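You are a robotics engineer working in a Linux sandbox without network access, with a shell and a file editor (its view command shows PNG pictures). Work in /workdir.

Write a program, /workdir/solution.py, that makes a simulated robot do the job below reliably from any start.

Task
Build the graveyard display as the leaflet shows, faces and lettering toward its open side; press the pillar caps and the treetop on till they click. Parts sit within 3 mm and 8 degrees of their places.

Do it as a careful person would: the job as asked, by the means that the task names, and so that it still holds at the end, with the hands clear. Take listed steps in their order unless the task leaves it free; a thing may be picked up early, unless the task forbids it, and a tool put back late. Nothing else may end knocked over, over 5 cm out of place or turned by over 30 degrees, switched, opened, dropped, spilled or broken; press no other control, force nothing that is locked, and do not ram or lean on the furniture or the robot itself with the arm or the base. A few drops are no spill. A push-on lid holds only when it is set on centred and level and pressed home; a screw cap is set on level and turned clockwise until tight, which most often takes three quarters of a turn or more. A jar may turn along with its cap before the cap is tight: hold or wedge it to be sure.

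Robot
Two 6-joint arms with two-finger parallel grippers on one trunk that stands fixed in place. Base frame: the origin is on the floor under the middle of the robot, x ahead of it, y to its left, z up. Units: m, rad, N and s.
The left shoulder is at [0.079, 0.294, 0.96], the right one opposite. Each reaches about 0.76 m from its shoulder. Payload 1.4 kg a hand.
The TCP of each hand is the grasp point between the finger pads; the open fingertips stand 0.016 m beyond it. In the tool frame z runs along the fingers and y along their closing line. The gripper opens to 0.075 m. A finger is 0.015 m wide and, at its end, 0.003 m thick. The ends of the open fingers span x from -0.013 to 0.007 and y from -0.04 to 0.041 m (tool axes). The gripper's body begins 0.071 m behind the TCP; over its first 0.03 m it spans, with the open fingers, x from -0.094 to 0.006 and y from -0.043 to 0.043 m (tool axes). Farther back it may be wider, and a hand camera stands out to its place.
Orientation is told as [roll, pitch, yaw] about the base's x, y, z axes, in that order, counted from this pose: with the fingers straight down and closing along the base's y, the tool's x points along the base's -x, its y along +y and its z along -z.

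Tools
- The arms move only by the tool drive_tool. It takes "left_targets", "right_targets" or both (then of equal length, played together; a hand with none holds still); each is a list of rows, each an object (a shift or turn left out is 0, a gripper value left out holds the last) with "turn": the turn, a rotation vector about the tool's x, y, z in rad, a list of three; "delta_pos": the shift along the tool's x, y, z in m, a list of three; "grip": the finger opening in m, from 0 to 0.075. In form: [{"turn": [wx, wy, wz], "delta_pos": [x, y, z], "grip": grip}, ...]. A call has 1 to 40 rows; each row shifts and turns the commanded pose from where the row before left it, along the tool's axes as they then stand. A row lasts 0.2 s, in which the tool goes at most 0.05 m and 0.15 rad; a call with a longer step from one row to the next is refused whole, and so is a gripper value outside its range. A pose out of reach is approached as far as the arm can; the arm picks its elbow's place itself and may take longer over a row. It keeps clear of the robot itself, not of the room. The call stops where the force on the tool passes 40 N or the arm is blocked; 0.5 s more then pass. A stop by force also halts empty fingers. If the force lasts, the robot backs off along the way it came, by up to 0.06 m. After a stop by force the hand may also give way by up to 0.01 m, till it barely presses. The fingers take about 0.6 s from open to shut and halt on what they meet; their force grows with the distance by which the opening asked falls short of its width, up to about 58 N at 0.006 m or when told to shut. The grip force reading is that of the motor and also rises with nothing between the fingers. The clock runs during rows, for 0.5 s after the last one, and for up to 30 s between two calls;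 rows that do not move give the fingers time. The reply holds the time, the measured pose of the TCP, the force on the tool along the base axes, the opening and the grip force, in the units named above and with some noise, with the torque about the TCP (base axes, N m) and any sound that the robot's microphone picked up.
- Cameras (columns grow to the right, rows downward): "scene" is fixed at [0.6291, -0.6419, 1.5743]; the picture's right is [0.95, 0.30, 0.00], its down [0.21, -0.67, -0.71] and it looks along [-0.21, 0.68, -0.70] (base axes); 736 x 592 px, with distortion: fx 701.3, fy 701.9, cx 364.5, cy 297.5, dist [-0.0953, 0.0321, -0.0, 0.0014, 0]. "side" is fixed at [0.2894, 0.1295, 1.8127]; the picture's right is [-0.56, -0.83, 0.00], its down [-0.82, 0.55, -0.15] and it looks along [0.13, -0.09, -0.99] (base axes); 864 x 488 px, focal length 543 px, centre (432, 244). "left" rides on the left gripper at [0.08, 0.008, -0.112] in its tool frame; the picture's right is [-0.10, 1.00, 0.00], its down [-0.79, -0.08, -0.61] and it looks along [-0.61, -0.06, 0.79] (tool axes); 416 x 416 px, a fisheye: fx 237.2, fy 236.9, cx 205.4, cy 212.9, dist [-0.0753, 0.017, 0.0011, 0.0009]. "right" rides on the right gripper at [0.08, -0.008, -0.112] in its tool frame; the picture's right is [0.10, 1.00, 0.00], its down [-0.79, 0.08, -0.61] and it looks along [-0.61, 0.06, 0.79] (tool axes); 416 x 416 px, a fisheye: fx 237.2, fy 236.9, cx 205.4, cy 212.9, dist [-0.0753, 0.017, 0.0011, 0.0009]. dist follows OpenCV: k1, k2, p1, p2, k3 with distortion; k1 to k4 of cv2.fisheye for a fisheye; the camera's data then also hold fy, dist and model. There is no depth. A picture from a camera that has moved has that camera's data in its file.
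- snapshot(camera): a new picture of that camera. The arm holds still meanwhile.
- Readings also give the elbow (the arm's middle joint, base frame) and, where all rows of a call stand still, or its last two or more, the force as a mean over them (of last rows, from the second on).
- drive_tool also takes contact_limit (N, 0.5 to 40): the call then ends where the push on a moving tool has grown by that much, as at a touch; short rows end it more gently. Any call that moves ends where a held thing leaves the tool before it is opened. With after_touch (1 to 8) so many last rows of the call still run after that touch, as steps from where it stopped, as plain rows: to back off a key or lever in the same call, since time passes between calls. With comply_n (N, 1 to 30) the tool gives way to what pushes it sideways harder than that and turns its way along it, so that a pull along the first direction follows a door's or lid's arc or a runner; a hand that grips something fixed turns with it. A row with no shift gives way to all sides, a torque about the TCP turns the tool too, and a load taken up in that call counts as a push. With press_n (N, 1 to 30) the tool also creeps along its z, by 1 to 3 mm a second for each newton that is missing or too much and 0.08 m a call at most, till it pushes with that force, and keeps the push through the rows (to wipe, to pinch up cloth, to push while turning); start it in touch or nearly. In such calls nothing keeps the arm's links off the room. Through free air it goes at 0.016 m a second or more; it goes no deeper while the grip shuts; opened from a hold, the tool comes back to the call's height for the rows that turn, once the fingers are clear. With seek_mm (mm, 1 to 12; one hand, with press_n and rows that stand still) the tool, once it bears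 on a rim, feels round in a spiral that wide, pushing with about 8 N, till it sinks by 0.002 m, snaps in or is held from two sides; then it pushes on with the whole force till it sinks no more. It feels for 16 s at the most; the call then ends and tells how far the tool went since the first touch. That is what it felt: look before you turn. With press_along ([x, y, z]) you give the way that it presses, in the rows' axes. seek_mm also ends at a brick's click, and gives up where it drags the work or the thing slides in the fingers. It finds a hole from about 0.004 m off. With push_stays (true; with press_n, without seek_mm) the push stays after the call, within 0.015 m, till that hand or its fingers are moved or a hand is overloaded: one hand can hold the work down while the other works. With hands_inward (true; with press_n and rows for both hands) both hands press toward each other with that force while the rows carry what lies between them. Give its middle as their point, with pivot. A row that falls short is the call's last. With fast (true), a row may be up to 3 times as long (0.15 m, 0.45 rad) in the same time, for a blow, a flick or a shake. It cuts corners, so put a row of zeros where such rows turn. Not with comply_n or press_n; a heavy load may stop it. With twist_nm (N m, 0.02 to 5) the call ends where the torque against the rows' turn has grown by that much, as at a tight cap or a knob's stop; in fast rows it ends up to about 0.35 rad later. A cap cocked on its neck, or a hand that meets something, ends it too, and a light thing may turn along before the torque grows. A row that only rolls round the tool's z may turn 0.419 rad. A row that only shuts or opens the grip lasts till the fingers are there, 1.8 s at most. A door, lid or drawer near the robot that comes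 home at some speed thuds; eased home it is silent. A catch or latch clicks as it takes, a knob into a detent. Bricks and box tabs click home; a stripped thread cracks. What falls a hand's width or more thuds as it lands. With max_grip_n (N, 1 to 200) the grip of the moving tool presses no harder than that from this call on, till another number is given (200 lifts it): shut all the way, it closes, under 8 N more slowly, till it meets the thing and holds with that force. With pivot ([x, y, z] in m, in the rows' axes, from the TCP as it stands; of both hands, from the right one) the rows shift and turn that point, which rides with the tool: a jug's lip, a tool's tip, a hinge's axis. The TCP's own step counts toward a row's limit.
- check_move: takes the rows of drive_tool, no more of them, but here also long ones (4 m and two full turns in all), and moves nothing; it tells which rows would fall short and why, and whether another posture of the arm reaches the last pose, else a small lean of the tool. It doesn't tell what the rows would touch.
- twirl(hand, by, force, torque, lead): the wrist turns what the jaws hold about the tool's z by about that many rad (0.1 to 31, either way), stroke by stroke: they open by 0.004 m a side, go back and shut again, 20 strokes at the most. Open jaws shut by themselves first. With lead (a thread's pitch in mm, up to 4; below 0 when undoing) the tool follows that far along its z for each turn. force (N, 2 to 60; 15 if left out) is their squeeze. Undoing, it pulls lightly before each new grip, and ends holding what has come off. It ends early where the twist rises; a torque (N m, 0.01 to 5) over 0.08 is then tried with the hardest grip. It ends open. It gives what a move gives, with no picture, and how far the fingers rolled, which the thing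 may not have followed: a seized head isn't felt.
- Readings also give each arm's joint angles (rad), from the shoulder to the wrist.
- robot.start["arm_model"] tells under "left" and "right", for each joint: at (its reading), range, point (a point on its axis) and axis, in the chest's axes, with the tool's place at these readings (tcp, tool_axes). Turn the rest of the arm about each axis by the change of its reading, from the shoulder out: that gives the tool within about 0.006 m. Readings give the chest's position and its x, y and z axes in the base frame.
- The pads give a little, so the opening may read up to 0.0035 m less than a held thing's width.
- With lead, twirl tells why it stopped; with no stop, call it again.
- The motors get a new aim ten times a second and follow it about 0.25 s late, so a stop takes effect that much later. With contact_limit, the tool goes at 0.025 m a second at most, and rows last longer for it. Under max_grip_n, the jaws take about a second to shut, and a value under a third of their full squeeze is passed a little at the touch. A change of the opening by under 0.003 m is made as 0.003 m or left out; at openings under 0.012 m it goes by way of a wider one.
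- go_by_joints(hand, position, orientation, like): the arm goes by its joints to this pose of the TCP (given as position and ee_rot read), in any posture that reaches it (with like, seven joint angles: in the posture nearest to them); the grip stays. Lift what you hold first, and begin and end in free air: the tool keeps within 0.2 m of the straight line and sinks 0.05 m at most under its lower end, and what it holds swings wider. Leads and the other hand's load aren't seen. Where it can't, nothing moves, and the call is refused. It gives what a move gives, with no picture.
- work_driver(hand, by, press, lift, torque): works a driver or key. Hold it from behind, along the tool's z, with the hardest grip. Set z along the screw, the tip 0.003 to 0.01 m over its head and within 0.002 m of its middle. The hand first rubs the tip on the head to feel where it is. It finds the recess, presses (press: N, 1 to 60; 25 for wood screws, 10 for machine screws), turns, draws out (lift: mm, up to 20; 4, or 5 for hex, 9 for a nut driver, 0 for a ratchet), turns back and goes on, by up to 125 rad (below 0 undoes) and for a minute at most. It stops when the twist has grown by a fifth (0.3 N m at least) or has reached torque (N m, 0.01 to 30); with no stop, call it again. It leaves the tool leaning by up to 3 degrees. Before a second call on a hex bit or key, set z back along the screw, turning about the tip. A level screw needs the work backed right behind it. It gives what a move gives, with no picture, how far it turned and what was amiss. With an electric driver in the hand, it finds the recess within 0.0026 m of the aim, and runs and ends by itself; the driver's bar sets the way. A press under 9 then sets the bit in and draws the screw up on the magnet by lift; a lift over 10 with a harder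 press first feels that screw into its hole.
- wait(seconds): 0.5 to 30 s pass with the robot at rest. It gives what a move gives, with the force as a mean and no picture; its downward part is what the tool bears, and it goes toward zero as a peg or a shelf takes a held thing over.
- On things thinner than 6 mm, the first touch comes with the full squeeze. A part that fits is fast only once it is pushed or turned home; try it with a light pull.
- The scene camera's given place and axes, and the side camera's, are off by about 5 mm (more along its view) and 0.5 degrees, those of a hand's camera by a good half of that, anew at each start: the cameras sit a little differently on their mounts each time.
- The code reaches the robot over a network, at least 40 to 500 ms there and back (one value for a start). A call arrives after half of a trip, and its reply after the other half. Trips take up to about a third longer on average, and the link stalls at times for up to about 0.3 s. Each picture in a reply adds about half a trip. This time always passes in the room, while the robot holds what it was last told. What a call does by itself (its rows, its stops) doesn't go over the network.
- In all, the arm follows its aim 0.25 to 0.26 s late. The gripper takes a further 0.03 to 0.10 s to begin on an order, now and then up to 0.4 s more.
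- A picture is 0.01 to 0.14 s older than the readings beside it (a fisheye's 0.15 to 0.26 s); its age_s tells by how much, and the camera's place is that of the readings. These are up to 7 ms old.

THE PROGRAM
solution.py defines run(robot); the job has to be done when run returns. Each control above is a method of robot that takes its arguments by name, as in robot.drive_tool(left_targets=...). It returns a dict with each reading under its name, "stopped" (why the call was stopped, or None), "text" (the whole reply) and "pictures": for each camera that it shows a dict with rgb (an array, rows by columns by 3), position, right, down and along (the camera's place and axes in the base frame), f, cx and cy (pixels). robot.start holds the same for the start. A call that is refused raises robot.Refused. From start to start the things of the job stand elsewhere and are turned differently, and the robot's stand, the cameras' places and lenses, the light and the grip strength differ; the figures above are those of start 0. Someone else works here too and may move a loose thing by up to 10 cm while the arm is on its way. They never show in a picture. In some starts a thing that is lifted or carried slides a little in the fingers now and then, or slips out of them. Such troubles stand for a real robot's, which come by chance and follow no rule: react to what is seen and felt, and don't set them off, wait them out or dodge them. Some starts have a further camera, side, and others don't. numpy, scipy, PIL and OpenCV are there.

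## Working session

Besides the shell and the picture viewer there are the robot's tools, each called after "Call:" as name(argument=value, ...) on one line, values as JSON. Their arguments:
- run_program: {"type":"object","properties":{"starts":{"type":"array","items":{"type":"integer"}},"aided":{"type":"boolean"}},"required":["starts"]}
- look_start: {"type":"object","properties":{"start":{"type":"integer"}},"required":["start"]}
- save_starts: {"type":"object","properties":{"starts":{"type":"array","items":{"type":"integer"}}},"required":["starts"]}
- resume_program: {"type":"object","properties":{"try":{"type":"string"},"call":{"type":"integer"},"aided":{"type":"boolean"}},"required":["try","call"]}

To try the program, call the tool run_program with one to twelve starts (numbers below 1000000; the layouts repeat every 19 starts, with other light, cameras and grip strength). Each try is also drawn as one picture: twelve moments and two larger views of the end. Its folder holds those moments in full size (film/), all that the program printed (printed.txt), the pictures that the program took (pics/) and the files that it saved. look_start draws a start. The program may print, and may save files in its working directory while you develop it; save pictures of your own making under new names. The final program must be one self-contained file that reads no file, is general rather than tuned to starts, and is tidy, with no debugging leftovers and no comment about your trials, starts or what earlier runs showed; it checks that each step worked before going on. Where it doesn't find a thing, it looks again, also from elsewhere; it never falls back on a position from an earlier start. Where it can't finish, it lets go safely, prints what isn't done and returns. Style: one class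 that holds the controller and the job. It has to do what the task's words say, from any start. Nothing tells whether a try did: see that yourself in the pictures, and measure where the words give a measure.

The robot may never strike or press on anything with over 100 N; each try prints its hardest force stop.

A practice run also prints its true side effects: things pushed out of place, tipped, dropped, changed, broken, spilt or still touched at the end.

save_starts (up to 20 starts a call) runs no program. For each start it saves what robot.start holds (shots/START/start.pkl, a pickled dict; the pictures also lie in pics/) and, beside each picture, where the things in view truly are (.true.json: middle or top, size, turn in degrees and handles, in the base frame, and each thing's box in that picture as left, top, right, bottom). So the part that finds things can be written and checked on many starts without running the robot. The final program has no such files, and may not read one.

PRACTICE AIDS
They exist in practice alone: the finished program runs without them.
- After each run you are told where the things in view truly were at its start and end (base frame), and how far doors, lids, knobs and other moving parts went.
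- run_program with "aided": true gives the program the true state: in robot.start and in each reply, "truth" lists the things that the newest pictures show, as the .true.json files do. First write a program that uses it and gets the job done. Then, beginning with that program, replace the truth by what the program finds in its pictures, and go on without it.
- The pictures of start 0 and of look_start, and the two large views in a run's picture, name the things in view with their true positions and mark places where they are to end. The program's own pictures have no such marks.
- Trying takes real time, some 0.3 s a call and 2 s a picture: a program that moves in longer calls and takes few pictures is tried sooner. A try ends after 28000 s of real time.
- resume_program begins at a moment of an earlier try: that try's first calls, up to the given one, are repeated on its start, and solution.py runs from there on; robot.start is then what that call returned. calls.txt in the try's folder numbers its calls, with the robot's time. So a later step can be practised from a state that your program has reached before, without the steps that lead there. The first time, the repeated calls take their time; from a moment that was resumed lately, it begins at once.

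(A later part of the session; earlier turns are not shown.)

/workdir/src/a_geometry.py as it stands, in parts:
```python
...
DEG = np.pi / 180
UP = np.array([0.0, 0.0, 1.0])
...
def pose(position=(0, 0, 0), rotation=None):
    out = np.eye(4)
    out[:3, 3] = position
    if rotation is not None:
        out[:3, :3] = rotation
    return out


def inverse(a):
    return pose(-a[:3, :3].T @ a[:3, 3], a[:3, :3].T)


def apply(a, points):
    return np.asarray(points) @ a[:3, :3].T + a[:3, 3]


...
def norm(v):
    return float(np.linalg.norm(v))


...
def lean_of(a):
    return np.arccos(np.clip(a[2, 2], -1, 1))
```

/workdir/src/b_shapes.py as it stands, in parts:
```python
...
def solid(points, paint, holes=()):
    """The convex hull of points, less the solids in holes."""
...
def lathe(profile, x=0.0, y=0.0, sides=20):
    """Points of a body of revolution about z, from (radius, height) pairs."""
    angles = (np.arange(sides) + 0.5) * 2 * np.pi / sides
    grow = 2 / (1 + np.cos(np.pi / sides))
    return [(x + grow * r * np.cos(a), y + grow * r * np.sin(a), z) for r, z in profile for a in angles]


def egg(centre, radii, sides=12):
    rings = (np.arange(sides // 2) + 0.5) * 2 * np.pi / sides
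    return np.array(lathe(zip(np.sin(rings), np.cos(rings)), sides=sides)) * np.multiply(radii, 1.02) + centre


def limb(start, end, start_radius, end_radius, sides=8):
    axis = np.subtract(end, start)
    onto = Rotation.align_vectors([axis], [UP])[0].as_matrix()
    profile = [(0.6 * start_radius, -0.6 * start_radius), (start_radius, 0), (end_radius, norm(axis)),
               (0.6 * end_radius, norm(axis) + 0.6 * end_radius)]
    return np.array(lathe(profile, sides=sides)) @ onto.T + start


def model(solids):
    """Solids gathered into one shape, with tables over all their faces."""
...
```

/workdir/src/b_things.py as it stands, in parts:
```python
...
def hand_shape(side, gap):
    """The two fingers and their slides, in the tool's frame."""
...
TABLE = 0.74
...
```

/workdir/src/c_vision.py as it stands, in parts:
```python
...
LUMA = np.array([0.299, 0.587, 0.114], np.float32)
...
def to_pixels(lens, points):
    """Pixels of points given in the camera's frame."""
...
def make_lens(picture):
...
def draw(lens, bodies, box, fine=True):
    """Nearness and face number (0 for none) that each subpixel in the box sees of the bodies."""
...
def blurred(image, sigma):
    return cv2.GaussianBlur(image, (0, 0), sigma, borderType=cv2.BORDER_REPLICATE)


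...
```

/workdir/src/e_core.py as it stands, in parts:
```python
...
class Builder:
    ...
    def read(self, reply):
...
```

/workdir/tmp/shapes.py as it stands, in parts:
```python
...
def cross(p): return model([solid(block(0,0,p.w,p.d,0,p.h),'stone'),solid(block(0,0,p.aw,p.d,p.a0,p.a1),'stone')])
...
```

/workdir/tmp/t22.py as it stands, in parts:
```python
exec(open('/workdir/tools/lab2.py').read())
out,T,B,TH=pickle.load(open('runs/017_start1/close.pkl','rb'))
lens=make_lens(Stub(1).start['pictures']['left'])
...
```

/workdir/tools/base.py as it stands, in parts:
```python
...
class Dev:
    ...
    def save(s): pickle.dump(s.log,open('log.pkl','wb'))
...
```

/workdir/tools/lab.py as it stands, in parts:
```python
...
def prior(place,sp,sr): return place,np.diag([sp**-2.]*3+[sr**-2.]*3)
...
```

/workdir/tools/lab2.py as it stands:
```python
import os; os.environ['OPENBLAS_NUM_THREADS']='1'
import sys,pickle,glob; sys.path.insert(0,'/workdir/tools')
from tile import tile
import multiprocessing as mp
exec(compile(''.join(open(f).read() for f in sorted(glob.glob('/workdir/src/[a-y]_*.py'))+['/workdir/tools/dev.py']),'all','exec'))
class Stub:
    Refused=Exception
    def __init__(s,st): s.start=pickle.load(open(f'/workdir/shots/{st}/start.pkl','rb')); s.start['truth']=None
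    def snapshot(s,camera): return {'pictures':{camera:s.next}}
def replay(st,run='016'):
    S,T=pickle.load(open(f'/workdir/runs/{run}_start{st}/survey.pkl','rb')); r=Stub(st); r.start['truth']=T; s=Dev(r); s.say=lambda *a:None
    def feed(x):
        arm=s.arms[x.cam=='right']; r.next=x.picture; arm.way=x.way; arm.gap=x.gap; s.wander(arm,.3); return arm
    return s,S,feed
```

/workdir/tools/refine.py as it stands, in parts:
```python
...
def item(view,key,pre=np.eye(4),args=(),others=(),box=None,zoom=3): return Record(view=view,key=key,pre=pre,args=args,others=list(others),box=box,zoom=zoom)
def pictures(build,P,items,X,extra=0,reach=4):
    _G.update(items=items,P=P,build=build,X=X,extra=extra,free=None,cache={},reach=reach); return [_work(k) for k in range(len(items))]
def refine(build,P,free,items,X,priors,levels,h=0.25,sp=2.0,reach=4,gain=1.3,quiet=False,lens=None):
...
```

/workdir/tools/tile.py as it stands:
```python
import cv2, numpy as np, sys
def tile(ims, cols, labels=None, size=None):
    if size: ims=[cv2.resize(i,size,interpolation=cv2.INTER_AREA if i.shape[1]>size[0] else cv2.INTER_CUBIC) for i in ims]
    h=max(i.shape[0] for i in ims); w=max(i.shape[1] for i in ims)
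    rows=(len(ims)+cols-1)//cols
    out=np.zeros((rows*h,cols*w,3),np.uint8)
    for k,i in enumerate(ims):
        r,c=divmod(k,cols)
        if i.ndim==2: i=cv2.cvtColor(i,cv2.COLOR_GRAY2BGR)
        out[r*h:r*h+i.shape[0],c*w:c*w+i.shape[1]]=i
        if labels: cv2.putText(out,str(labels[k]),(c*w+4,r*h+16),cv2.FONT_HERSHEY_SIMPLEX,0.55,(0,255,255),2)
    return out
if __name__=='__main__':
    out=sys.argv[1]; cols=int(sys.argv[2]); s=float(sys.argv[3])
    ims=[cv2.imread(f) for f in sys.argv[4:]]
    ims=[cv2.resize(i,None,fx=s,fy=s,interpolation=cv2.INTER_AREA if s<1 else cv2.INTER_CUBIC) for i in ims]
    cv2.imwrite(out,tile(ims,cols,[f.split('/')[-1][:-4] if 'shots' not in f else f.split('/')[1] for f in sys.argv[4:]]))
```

View /workdir/tmp/a.png

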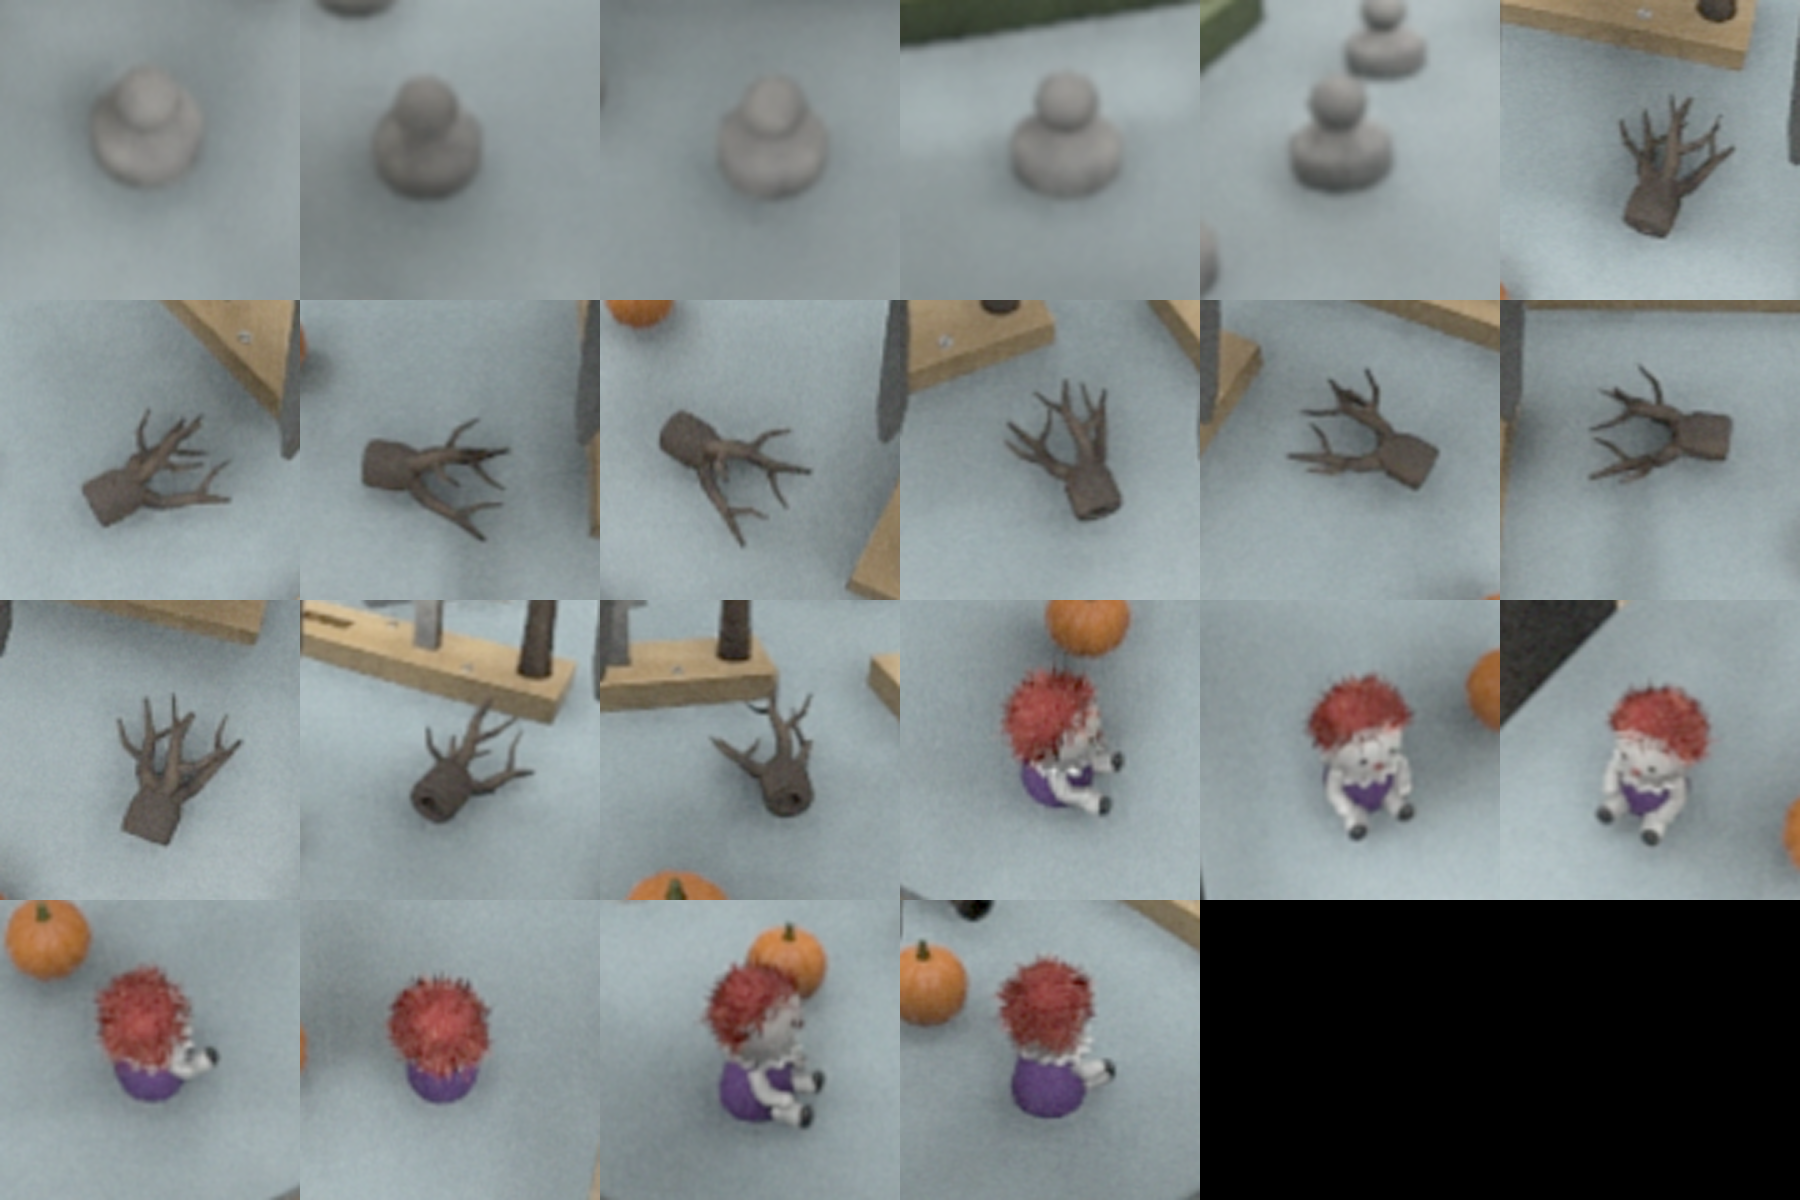

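View /workdir/tmp/b.png

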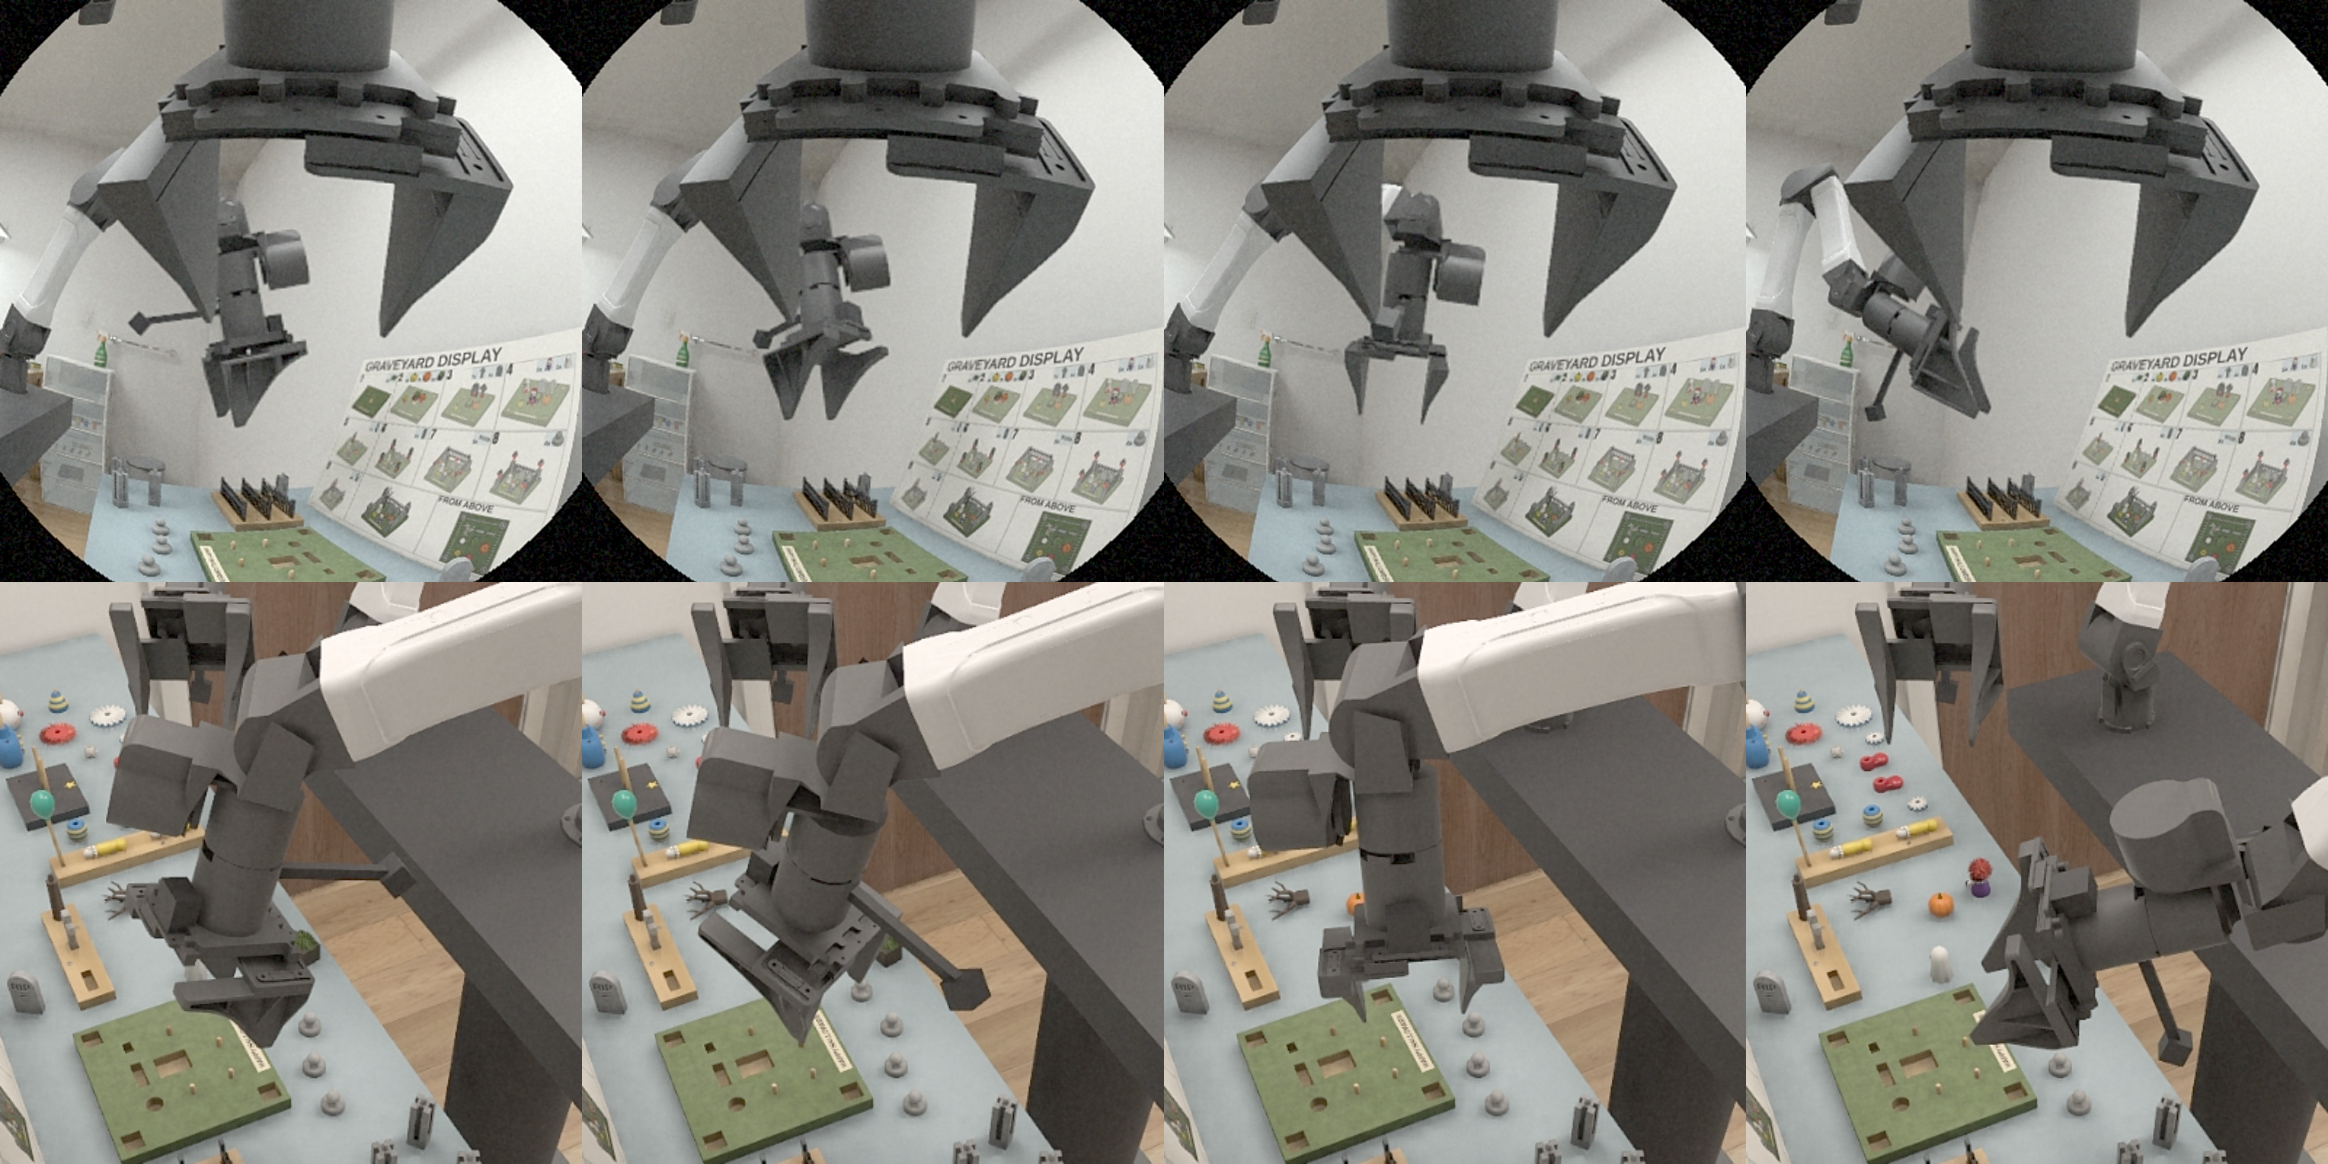

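```bash
cd /workdir; cat > tmp/t23.py <<'EOF'
exec(open('/workdir/tools/lab2.py').read())
from scipy import ndimage as ni
out,T,B,TH=pickle.load(open('runs/017_start1/close.pkl','rb'))
lens=make_lens(Stub(1).start['pictures']['left'])
c=apply(B,[.445,-.062,0]); h=.0005
ax=[np.arange(-.035,.035,h),np.arange(-.035,.035,h),np.arange(-.002,.04,h)]
G=np.stack(np.meshgrid(*ax,indexing='ij'),-1)+c; S=[]
for v in out:
    if v.tag=='tree':
        im=v.image.astype(np.float32); g=im@LUMA; bg=cv2.morphologyEx(blurred(g,1),cv2.MORPH_CLOSE,np.ones((31,31))); d=np.clip(1-g/bg,0,1)
        px=to_pixels(lens,apply(inverse(v.pose),G)).astype(np.float32).reshape(140,-1,2)
        S.append(cv2.remap(d,px[...,0],px[...,1],1).reshape(G.shape[:3]))
S=np.sort(np.array(S),0); H=S[:4].mean(0); np.save('tmp/hull.npy',H)
hub=ni.binary_erosion(H>.42,iterations=7); P=G[hub]; print('hub',P.mean(0)-c,len(P)); 
Q=G[H>.27]; hubc=P.mean(0); far=Q[np.linalg.norm(Q-hubc,axis=1)>.015]; z=far.mean(0)-hubc; z/=norm(z); print(z)
x=np.cross(z,UP); x/=norm(x); F=pose(hubc-.007*z,np.c_[x,np.cross(z,x),z]); pickle.dump(F,open('tmp/treeF.pkl','wb'))
ax2=[np.arange(-.025,.025,h),np.arange(-.025,.025,h),np.arange(-.005,.055,h)]
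W=(apply(F,np.stack(np.meshgrid(*ax2,indexing='ij'),-1))-c-[-.035,-.035,-.002])/h; V=ni.map_coordinates(H,np.moveaxis(W,-1,0),order=1)
def pic(a,t,o):
    im=cv2.cvtColor(cv2.resize(np.clip(a.T[::-1]*500,0,255).astype(np.uint8),None,fx=3,fy=3),cv2.COLOR_GRAY2BGR)
    for k in range(-2,6): cv2.line(im,(150+60*k,0),(150+60*k,400),(0,0,160),1); y=im.shape[0]-o-60*k; cv2.line(im,(0,y),(300,y),(0,0,160),1)
    cv2.putText(im,t,(3,14),0,.5,(0,255,255)); return im
ims=[pic(V.max(1),'xz',30),pic(V.max(0),'yz',30)]+[pic(V[:,:,int((zz+5)*2)],f'z{zz}',150) for zz in (2,12,16,20,24,28,32,36,40,44)]
cv2.imwrite('tmp/a.png',tile(ims,4))
EOF
python tmp/t23.py
```

```text
hub [-0.02 -0.01  0.01] 14978
[ 0.99 -0.09  0.11]
```

View /workdir/tmp/a.png

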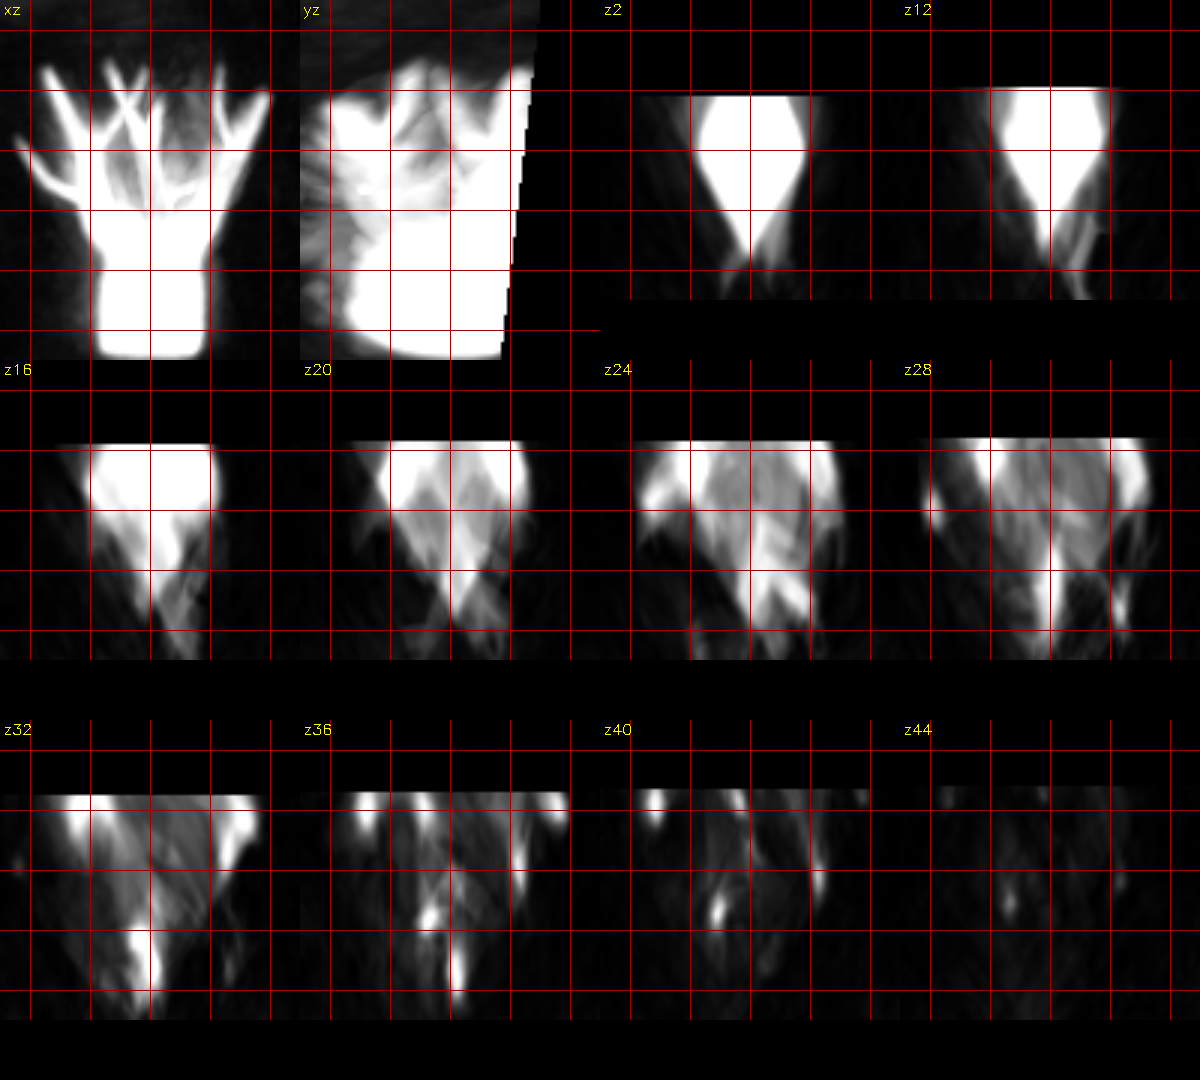

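```bash
cd /workdir; cat > tmp/t24.py <<'EOF'
exec(open('/workdir/tools/refine.py').read())
out,T,Bn,TH=pickle.load(open('runs/017_start1/close.pkl','rb'))
lens=make_lens(pickle.load(open('shots/1/start.pkl','rb'))['pictures']['left'])
def views(tag,blur):
    V=[]
    for v in out:
        if v.tag==tag:
            m=draw(lens,[Record(shape=hand_shape(1 if v.cam=='left' else -1,v.gap),place=inverse(v.mount))],(0,0,416,416),False)[1][0]>0
            V.append(Record(lens=lens,image=v.image.astype(np.float32),pose=v.pose,cast=np.ones(3),blur=blur,usable=v.usable&~(cv2.dilate(m.astype(np.uint8),np.ones((9,9)))>0)))
    return V
def go(name,build,P,fixed,V,W,pr,levels,sp=2.,zoom=3):
    fn=f'tmp/shape2_{name}.pkl'
    if os.path.exists(fn): Q,W=pickle.load(open(fn,'rb')); P.update({k:v for k,v in Q.items() if k in P and k not in fixed})
    items=[item(v,0,pre=inverse(v.pose),zoom=zoom) for v in V]; X={0:W}; pr=(W,np.diag(np.array(pr)**-2.))
    refine(build,P,[],items,X,{0:pr},[3,2,1,1],quiet=True); free=[k for k in P if k not in fixed]
    refine(build,P,free,items,X,{0:pr},levels,quiet=True,h=.3,sp=sp); W=X[0]
    items=[item(v,i,pre=inverse(v.pose),zoom=zoom) for i,v in enumerate(V)]; X={i:W for i in range(len(V))}
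    refine(build,P,free,items,X,{i:prior(W,.0003,.004) for i in X},[0,0,0],quiet=False,h=.3,sp=sp)
    pickle.dump((P,W),open(fn,'wb')); print(W[:3,3],lean_of(W)/DEG,W[:3,:3])
    cv2.imwrite('tmp/a.png',tile([r[1] for r in pictures(build,P,items,X)],2)); return P,W
if __name__=='__main__' and sys.argv[1]=='tree':
    N=dict(a=[(-4,3,15),(-10,8,28),(-12,10,35),(-17.5,11,47.5)],b=[(-11,7,26),(-17,2,29),(-22,.5,35.5)],c=[(-11,10,33),(-5,10.5,39),(-.5,12,47)],
           d=[(4,3,15),(11,7,27),(15,8,35),(19.5,10,43.5)],e=[(14,7,33),(11.5,1,39),(11.7,-1,47.5)],
           f=[(0,-4,15),(0,-11,26),(-.5,-14,34),(1.5,-19,42)],g=[(-.5,-13,33),(-3.5,-8,40),(-7,-5,48)],h=[(1,-10,24),(7,-14,28),(12.5,-16,36)],i=[(10,7,25),(5,11,28),(2,14,34)])
    P=dict(r0=8,r1=8.4,z1=2,r2=8.2,z2=16,r3=5,z3=19,hr=3.3,m0=3.4,m1=2.4,m2=1.8,m3=.7,t0=1.4,t1=1.,t2=.5)
    for k,L in N.items():
        for j,p in enumerate(L):
            for c,x in zip('xyz',p): P[f'{k}{j}{c}']=x
    def build(p):
        d=p.__dict__; S=[solid(lathe([(p.r0,0),(p.r1,p.z1),(p.r2,p.z2),(p.r3,p.z3)],sides=14),'bark',[solid(lathe([(p.hr,-3),(p.hr,10)],sides=10),'soil')])]
        for k,L in N.items():
            r=[max(.2,d[('m' if len(L)==4 else 't')+str(j)]) for j in range(len(L))]; pts=[[d[f'{k}{j}{c}'] for c in 'xyz'] for j in range(len(L))]
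            S+=[solid(limb(pts[j],pts[j+1],r[j],r[j+1],6),'bark') for j in range(len(L)-1)]
        return model(S)
    P,W=go('tree',build,P,[],views('tree',.5),pickle.load(open('tmp/treeF.pkl','rb'))@pose((0,0,-.004)),[.002]*3+[.1,.1,.02],[1.5,1.5,1,1,1,.5,.5,0,0],3.)
    for k,L in N.items(): print(k,[tuple(round(P[f'{k}{j}{c}'],1) for c in 'xyz') for j in range(len(L))])
if __name__=='__main__' and sys.argv[1]=='cap':
    def build(p): return model([solid(lathe([(p.r0,0),(p.r1,p.z1),(p.r2,p.z2),(p.r3,p.z3)],sides=16),'stone'),solid(egg((0,0,p.bz),(p.br,p.br,p.bh)),'stone')])
    go('cap',build,dict(r0=9,r1=10,z1=2,r2=9.5,z2=6.5,r3=6,z3=9.5,bz=14,br=5.3,bh=5.3),[],views('cap',.85),pose(apply(Bn,[.179,-.185,0])),[.003,.003,.0001,.001,.001,.001],[1,1,.5,0,0],zoom=4)
EOF
time python tmp/t24.py tree | sed 's/np.float64//g'
```

```text
r0=8.23, r1=8.67, z1=3.23(~0.2), r2=8.56, z2=12.36, r3=3.03(~0.3), z3=20.99(~0.3), hr=4.36(~0.5), m0=3.35, m1=2.62, m2=2.04, m3=0.98, t0=1.60, t1=1.23, t2=0.47, a0x=-3.75, a0y=1.03(~0.2), a0z=13.41(~0.2), a1x=-9.77, a1y=7.96, a1z=28.73(~0.2), a2x=-10.01, a2y=10.18, a2z=33.97, a3x=-16.55, a3y=11.82, a3z=47.04, b0x=-10.93(~0.2), b0y=5.49(~0.2), b0z=25.69, b1x=-17.68, b1y=2.32, b1z=29.07, b2x=-22.21, b2y=0.64, b2z=35.81, c0x=-10.27(~0.2), c0y=9.22(~0.4), c0z=32.24(~0.2), c1x=-5.03, c1y=10.23(~0.2), c1z=38.41, c2x=0.57, c2y=11.94, c2z=47.85, d0x=5.59, d0y=3.73(~0.2), d0z=16.80, d1x=11.18, d1y=6.37, d1z=26.51, d2x=15.14, d2y=6.59, d2z=35.08, d3x=19.92, d3y=10.32, d3z=42.67, e0x=14.75, e0y=4.87(~0.2), e0z=31.49(~0.2), e1x=11.43, e1y=-0.13, e1z=39.67, e2x=11.25, e2y=-3.46, e2z=47.96(~0.2), f0x=0.66, f0y=-3.37(~0.5), f0z=15.06(~0.6), f1x=1.27, f1y=-10.02, f1z=23.39(~0.2), f2x=-1.42, f2y=-13.03, f2z=33.39, f3x=0.39, f3y=-19.45, f3z=41.60, g0x=-1.26(~0.3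), g0y=-12.02(~0.2), g0z=34.88(~0.3), g1x=-3.93, g1y=-8.89, g1z=39.05(~0.2), g2x=-7.35, g2y=-5.08, g2z=48.60, h0x=-0.43(~0.2), h0y=-8.96(~0.2), h0z=24.72, h1x=8.46, h1y=-15.56, h1z=28.64, h2x=12.52, h2y=-18.91, h2z=35.60, i0x=12.56(~0.2), i0y=6.23(~0.7), i0z=25.68(~0.3), i1x=8.53(~0.5), i1y=10.36(~0.7), i1z=27.15(~0.4), i2x=7.65(~0.4), i2y=12.04(~1.0), i2z=28.49(~0.4)
level 0 cost 7066 step 0.652145896854374
level 0 cost 6556 step 0.529391280699403
level 0 cost 6327 step 0.7695424129683327
r0=8.28, r1=8.65, z1=3.46(~0.2), r2=8.56, z2=12.33, r3=3.59(~0.2), z3=20.62(~0.2), hr=4.07(~0.5), m0=3.24, m1=2.68, m2=1.95, m3=0.97, t0=1.60, t1=1.22, t2=0.58, a0x=-3.70(~0.2), a0y=1.21(~0.2), a0z=13.54(~0.2), a1x=-9.61, a1y=7.80(~0.2), a1z=28.35, a2x=-9.77, a2y=10.25, a2z=33.87, a3x=-16.32, a3y=11.97, a3z=47.15, b0x=-10.48(~0.2), b0y=5.37, b0z=25.79, b1x=-17.33, b1y=2.37, b1z=28.89, b2x=-21.93, b2y=1.01, b2z=35.65, c0x=-10.06(~0.2), c0y=8.98(~0.3), c0z=32.62(~0.2), c1x=-4.76, c1y=10.23, c1z=38.40, c2x=0.66, c2y=12.06(~0.2), c2z=47.77, d0x=5.86, d0y=4.06(~0.2), d0z=16.92, d1x=11.36, d1y=6.13, d1z=26.43, d2x=15.47, d2y=6.36, d2z=35.06, d3x=20.26, d3y=10.27, d3z=42.75, e0x=14.85, e0y=4.98(~0.2), e0z=31.92(~0.2), e1x=11.51, e1y=-0.02, e1z=39.93, e2x=11.44, e2y=-3.29, e2z=47.76(~0.2), f0x=0.64, f0y=-3.86(~0.7), f0z=15.65(~0.7), f1x=1.42, f1y=-9.66, f1z=23.12(~0.2), f2x=-1.36, f2y=-12.93, f2z=33.47, f3x=0.51, f3y=-19.39, f3z=41.51, g0x=-1.52(~0.2), g0y=-11.90(~0.2), g0z=35.02(~0.2), g1x=-3.67, g1y=-8.62, g1z=38.96, g2x=-7.13, g2y=-5.04, g2z=48.42(~0.2), h0x=0.14(~0.3), h0y=-9.54(~0.3), h0z=24.70, h1x=8.74, h1y=-15.69, h1z=28.70, h2x=12.55, h2y=-19.03, h2z=35.28, i0x=12.48, i0y=5.96(~1.2), i0z=25.86(~0.3), i1x=9.48(~0.8), i1y=8.54(~0.8), i1z=27.45(~0.4), i2x=8.32(~1.1), i2y=10.42(~0.6), i2z=27.82(~0.4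)
[ 0.4  -0.25  0.75] 84.29541128346412 [[-0.08  0.1   0.99]
 [-0.99  0.05 -0.09]
 [-0.06 -0.99  0.1 ]]
a [((-3.7), (1.2), (13.5)), ((-9.6), (7.8), (28.4)), ((-9.8), (10.3), (33.9)), ((-16.3), (12.0), (47.2))]
b [((-10.5), (5.4), (25.8)), ((-17.3), (2.4), (28.9)), ((-21.9), (1.0), (35.7))]
c [((-10.1), (9.0), (32.6)), ((-4.8), (10.2), (38.4)), ((0.7), (12.1), (47.8))]
d [((5.9), (4.1), (16.9)), ((11.4), (6.1), (26.4)), ((15.5), (6.4), (35.1)), ((20.3), (10.3), (42.7))]
e [((14.8), (5.0), (31.9)), ((11.5), (-0.0), (39.9)), ((11.4), (-3.3), (47.8))]
f [((0.6), (-3.9), (15.7)), ((1.4), (-9.7), (23.1)), ((-1.4), (-12.9), (33.5)), ((0.5), (-19.4), (41.5))]
g [((-1.5), (-11.9), (35.0)), ((-3.7), (-8.6), (39.0)), ((-7.1), (-5.0), (48.4))]
h [((0.1), (-9.5), (24.7)), ((8.7), (-15.7), (28.7)), ((12.5), (-19.0), (35.3))]
i [((12.5), (6.0), (25.9)), ((9.5), (8.5), (27.4)), ((8.3), (10.4), (27.8))]
real	0m36.702s
user	1m2.737s
sys	0m2.246s
```

View /workdir/tmp/a.png

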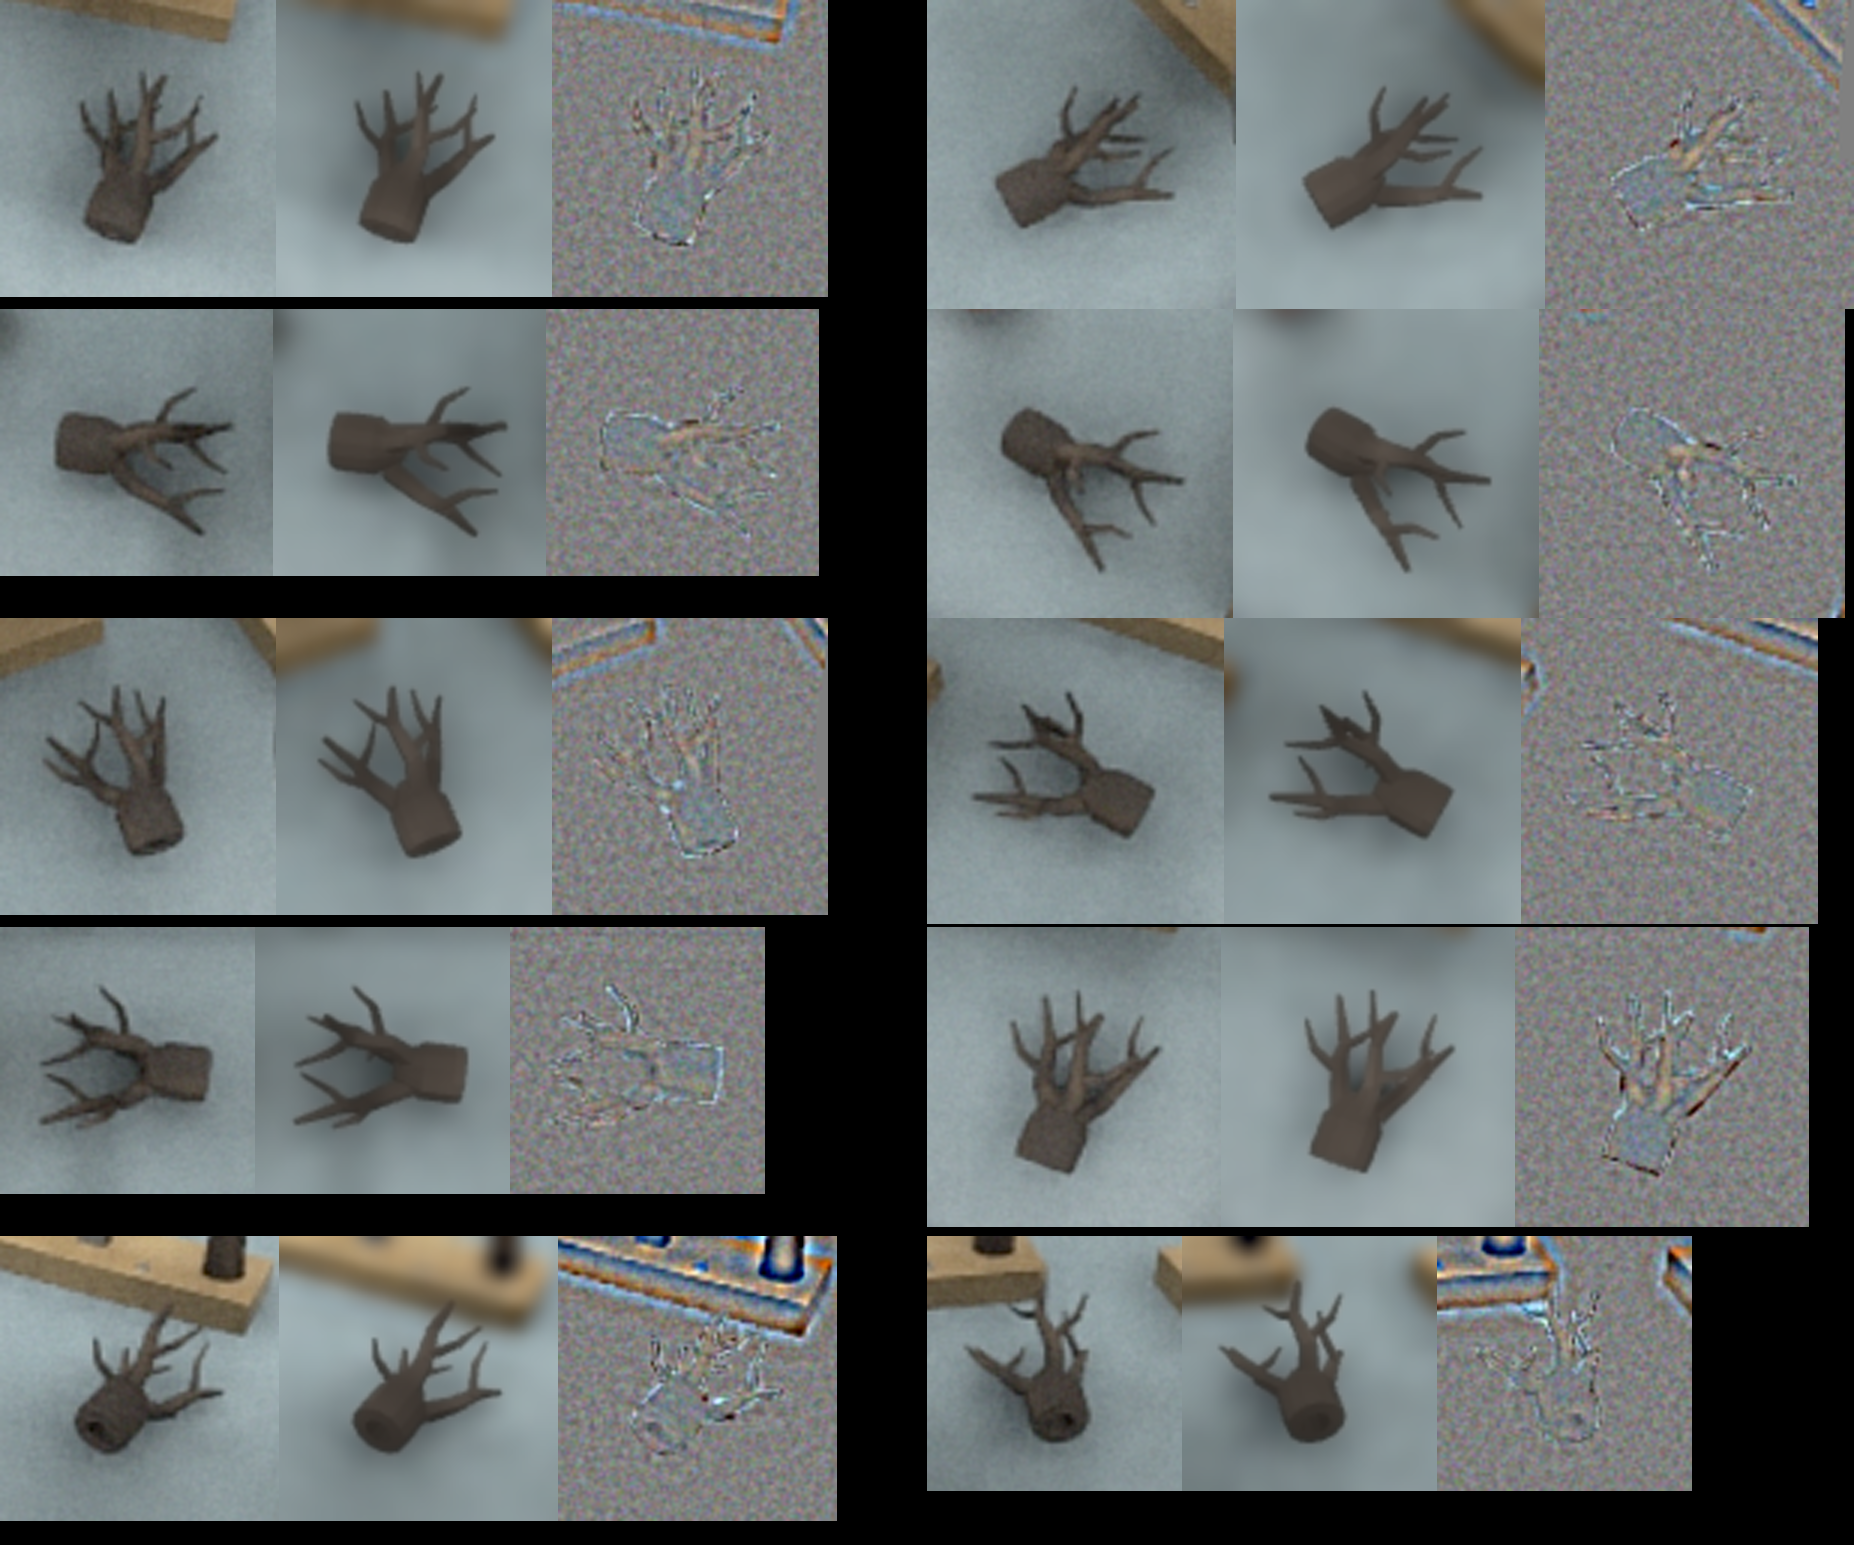

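```bash
cd /workdir; python tmp/t24.py cap | tail -5; cp tmp/a.png tmp/c.png; cat > tmp/t25.py <<'EOF'
exec(open('/workdir/tools/lab2.py').read())
lens=make_lens(Stub(1).start['pictures']['left']); ims=[]
for st in (0,2,5,7,9,15):
    V,Bn,T=pickle.load(open(f'tmp/sv{st}.pkl','rb'))
    xs=np.arange(-.15,.6,.001); ys=np.arange(.25,-.27,-.001); G=np.stack([*np.meshgrid(xs,ys),np.zeros((len(ys),len(xs)))+.008],-1); W=apply(Bn,G)
    acc=np.zeros(G.shape); wt=np.zeros(G.shape[:2])
    for v in V:
        c=apply(inverse(v.pose),W); px=to_pixels(lens,c).astype(np.float32)
        m=draw(lens,[Record(shape=hand_shape(1 if v.cam=='left' else -1,.075),place=inverse(v.mount))],(0,0,416,416),False)[1][0]>0
        u=(v.usable&~(cv2.dilate(m.astype(np.uint8),np.ones((9,9)))>0)).astype(np.float32)
        w=(cv2.remap(u,px[...,0],px[...,1],1)>.99)*((v.pose[2,3]-TABLE)/np.sum(c*c,-1))**30
        acc+=w[...,None]*cv2.remap(v.image,px[...,0],px[...,1],1); wt+=w
    ims.append(np.ascontiguousarray((acc/(wt[...,None]+1e-90)).astype(np.uint8)[...,::-1]))
cv2.imwrite('tmp/a.png',tile(ims,2))
EOF
python tmp/t25.py
```

```text
level 0 cost 749 step 0.4179201341825379
r0=11.54, r1=11.72, z1=5.08(~0.5), r2=11.35, z2=7.38(~0.2), r3=3.04(~1.0), z3=8.84(~0.9), bz=16.06, br=6.67, bh=6.38(~0.2)
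[0.32 0.02 0.74] 0.007854189029435547 [[ 1.  0. -0.]
 [-0.  1. -0.]
 [ 0.  0.  1.]]
```

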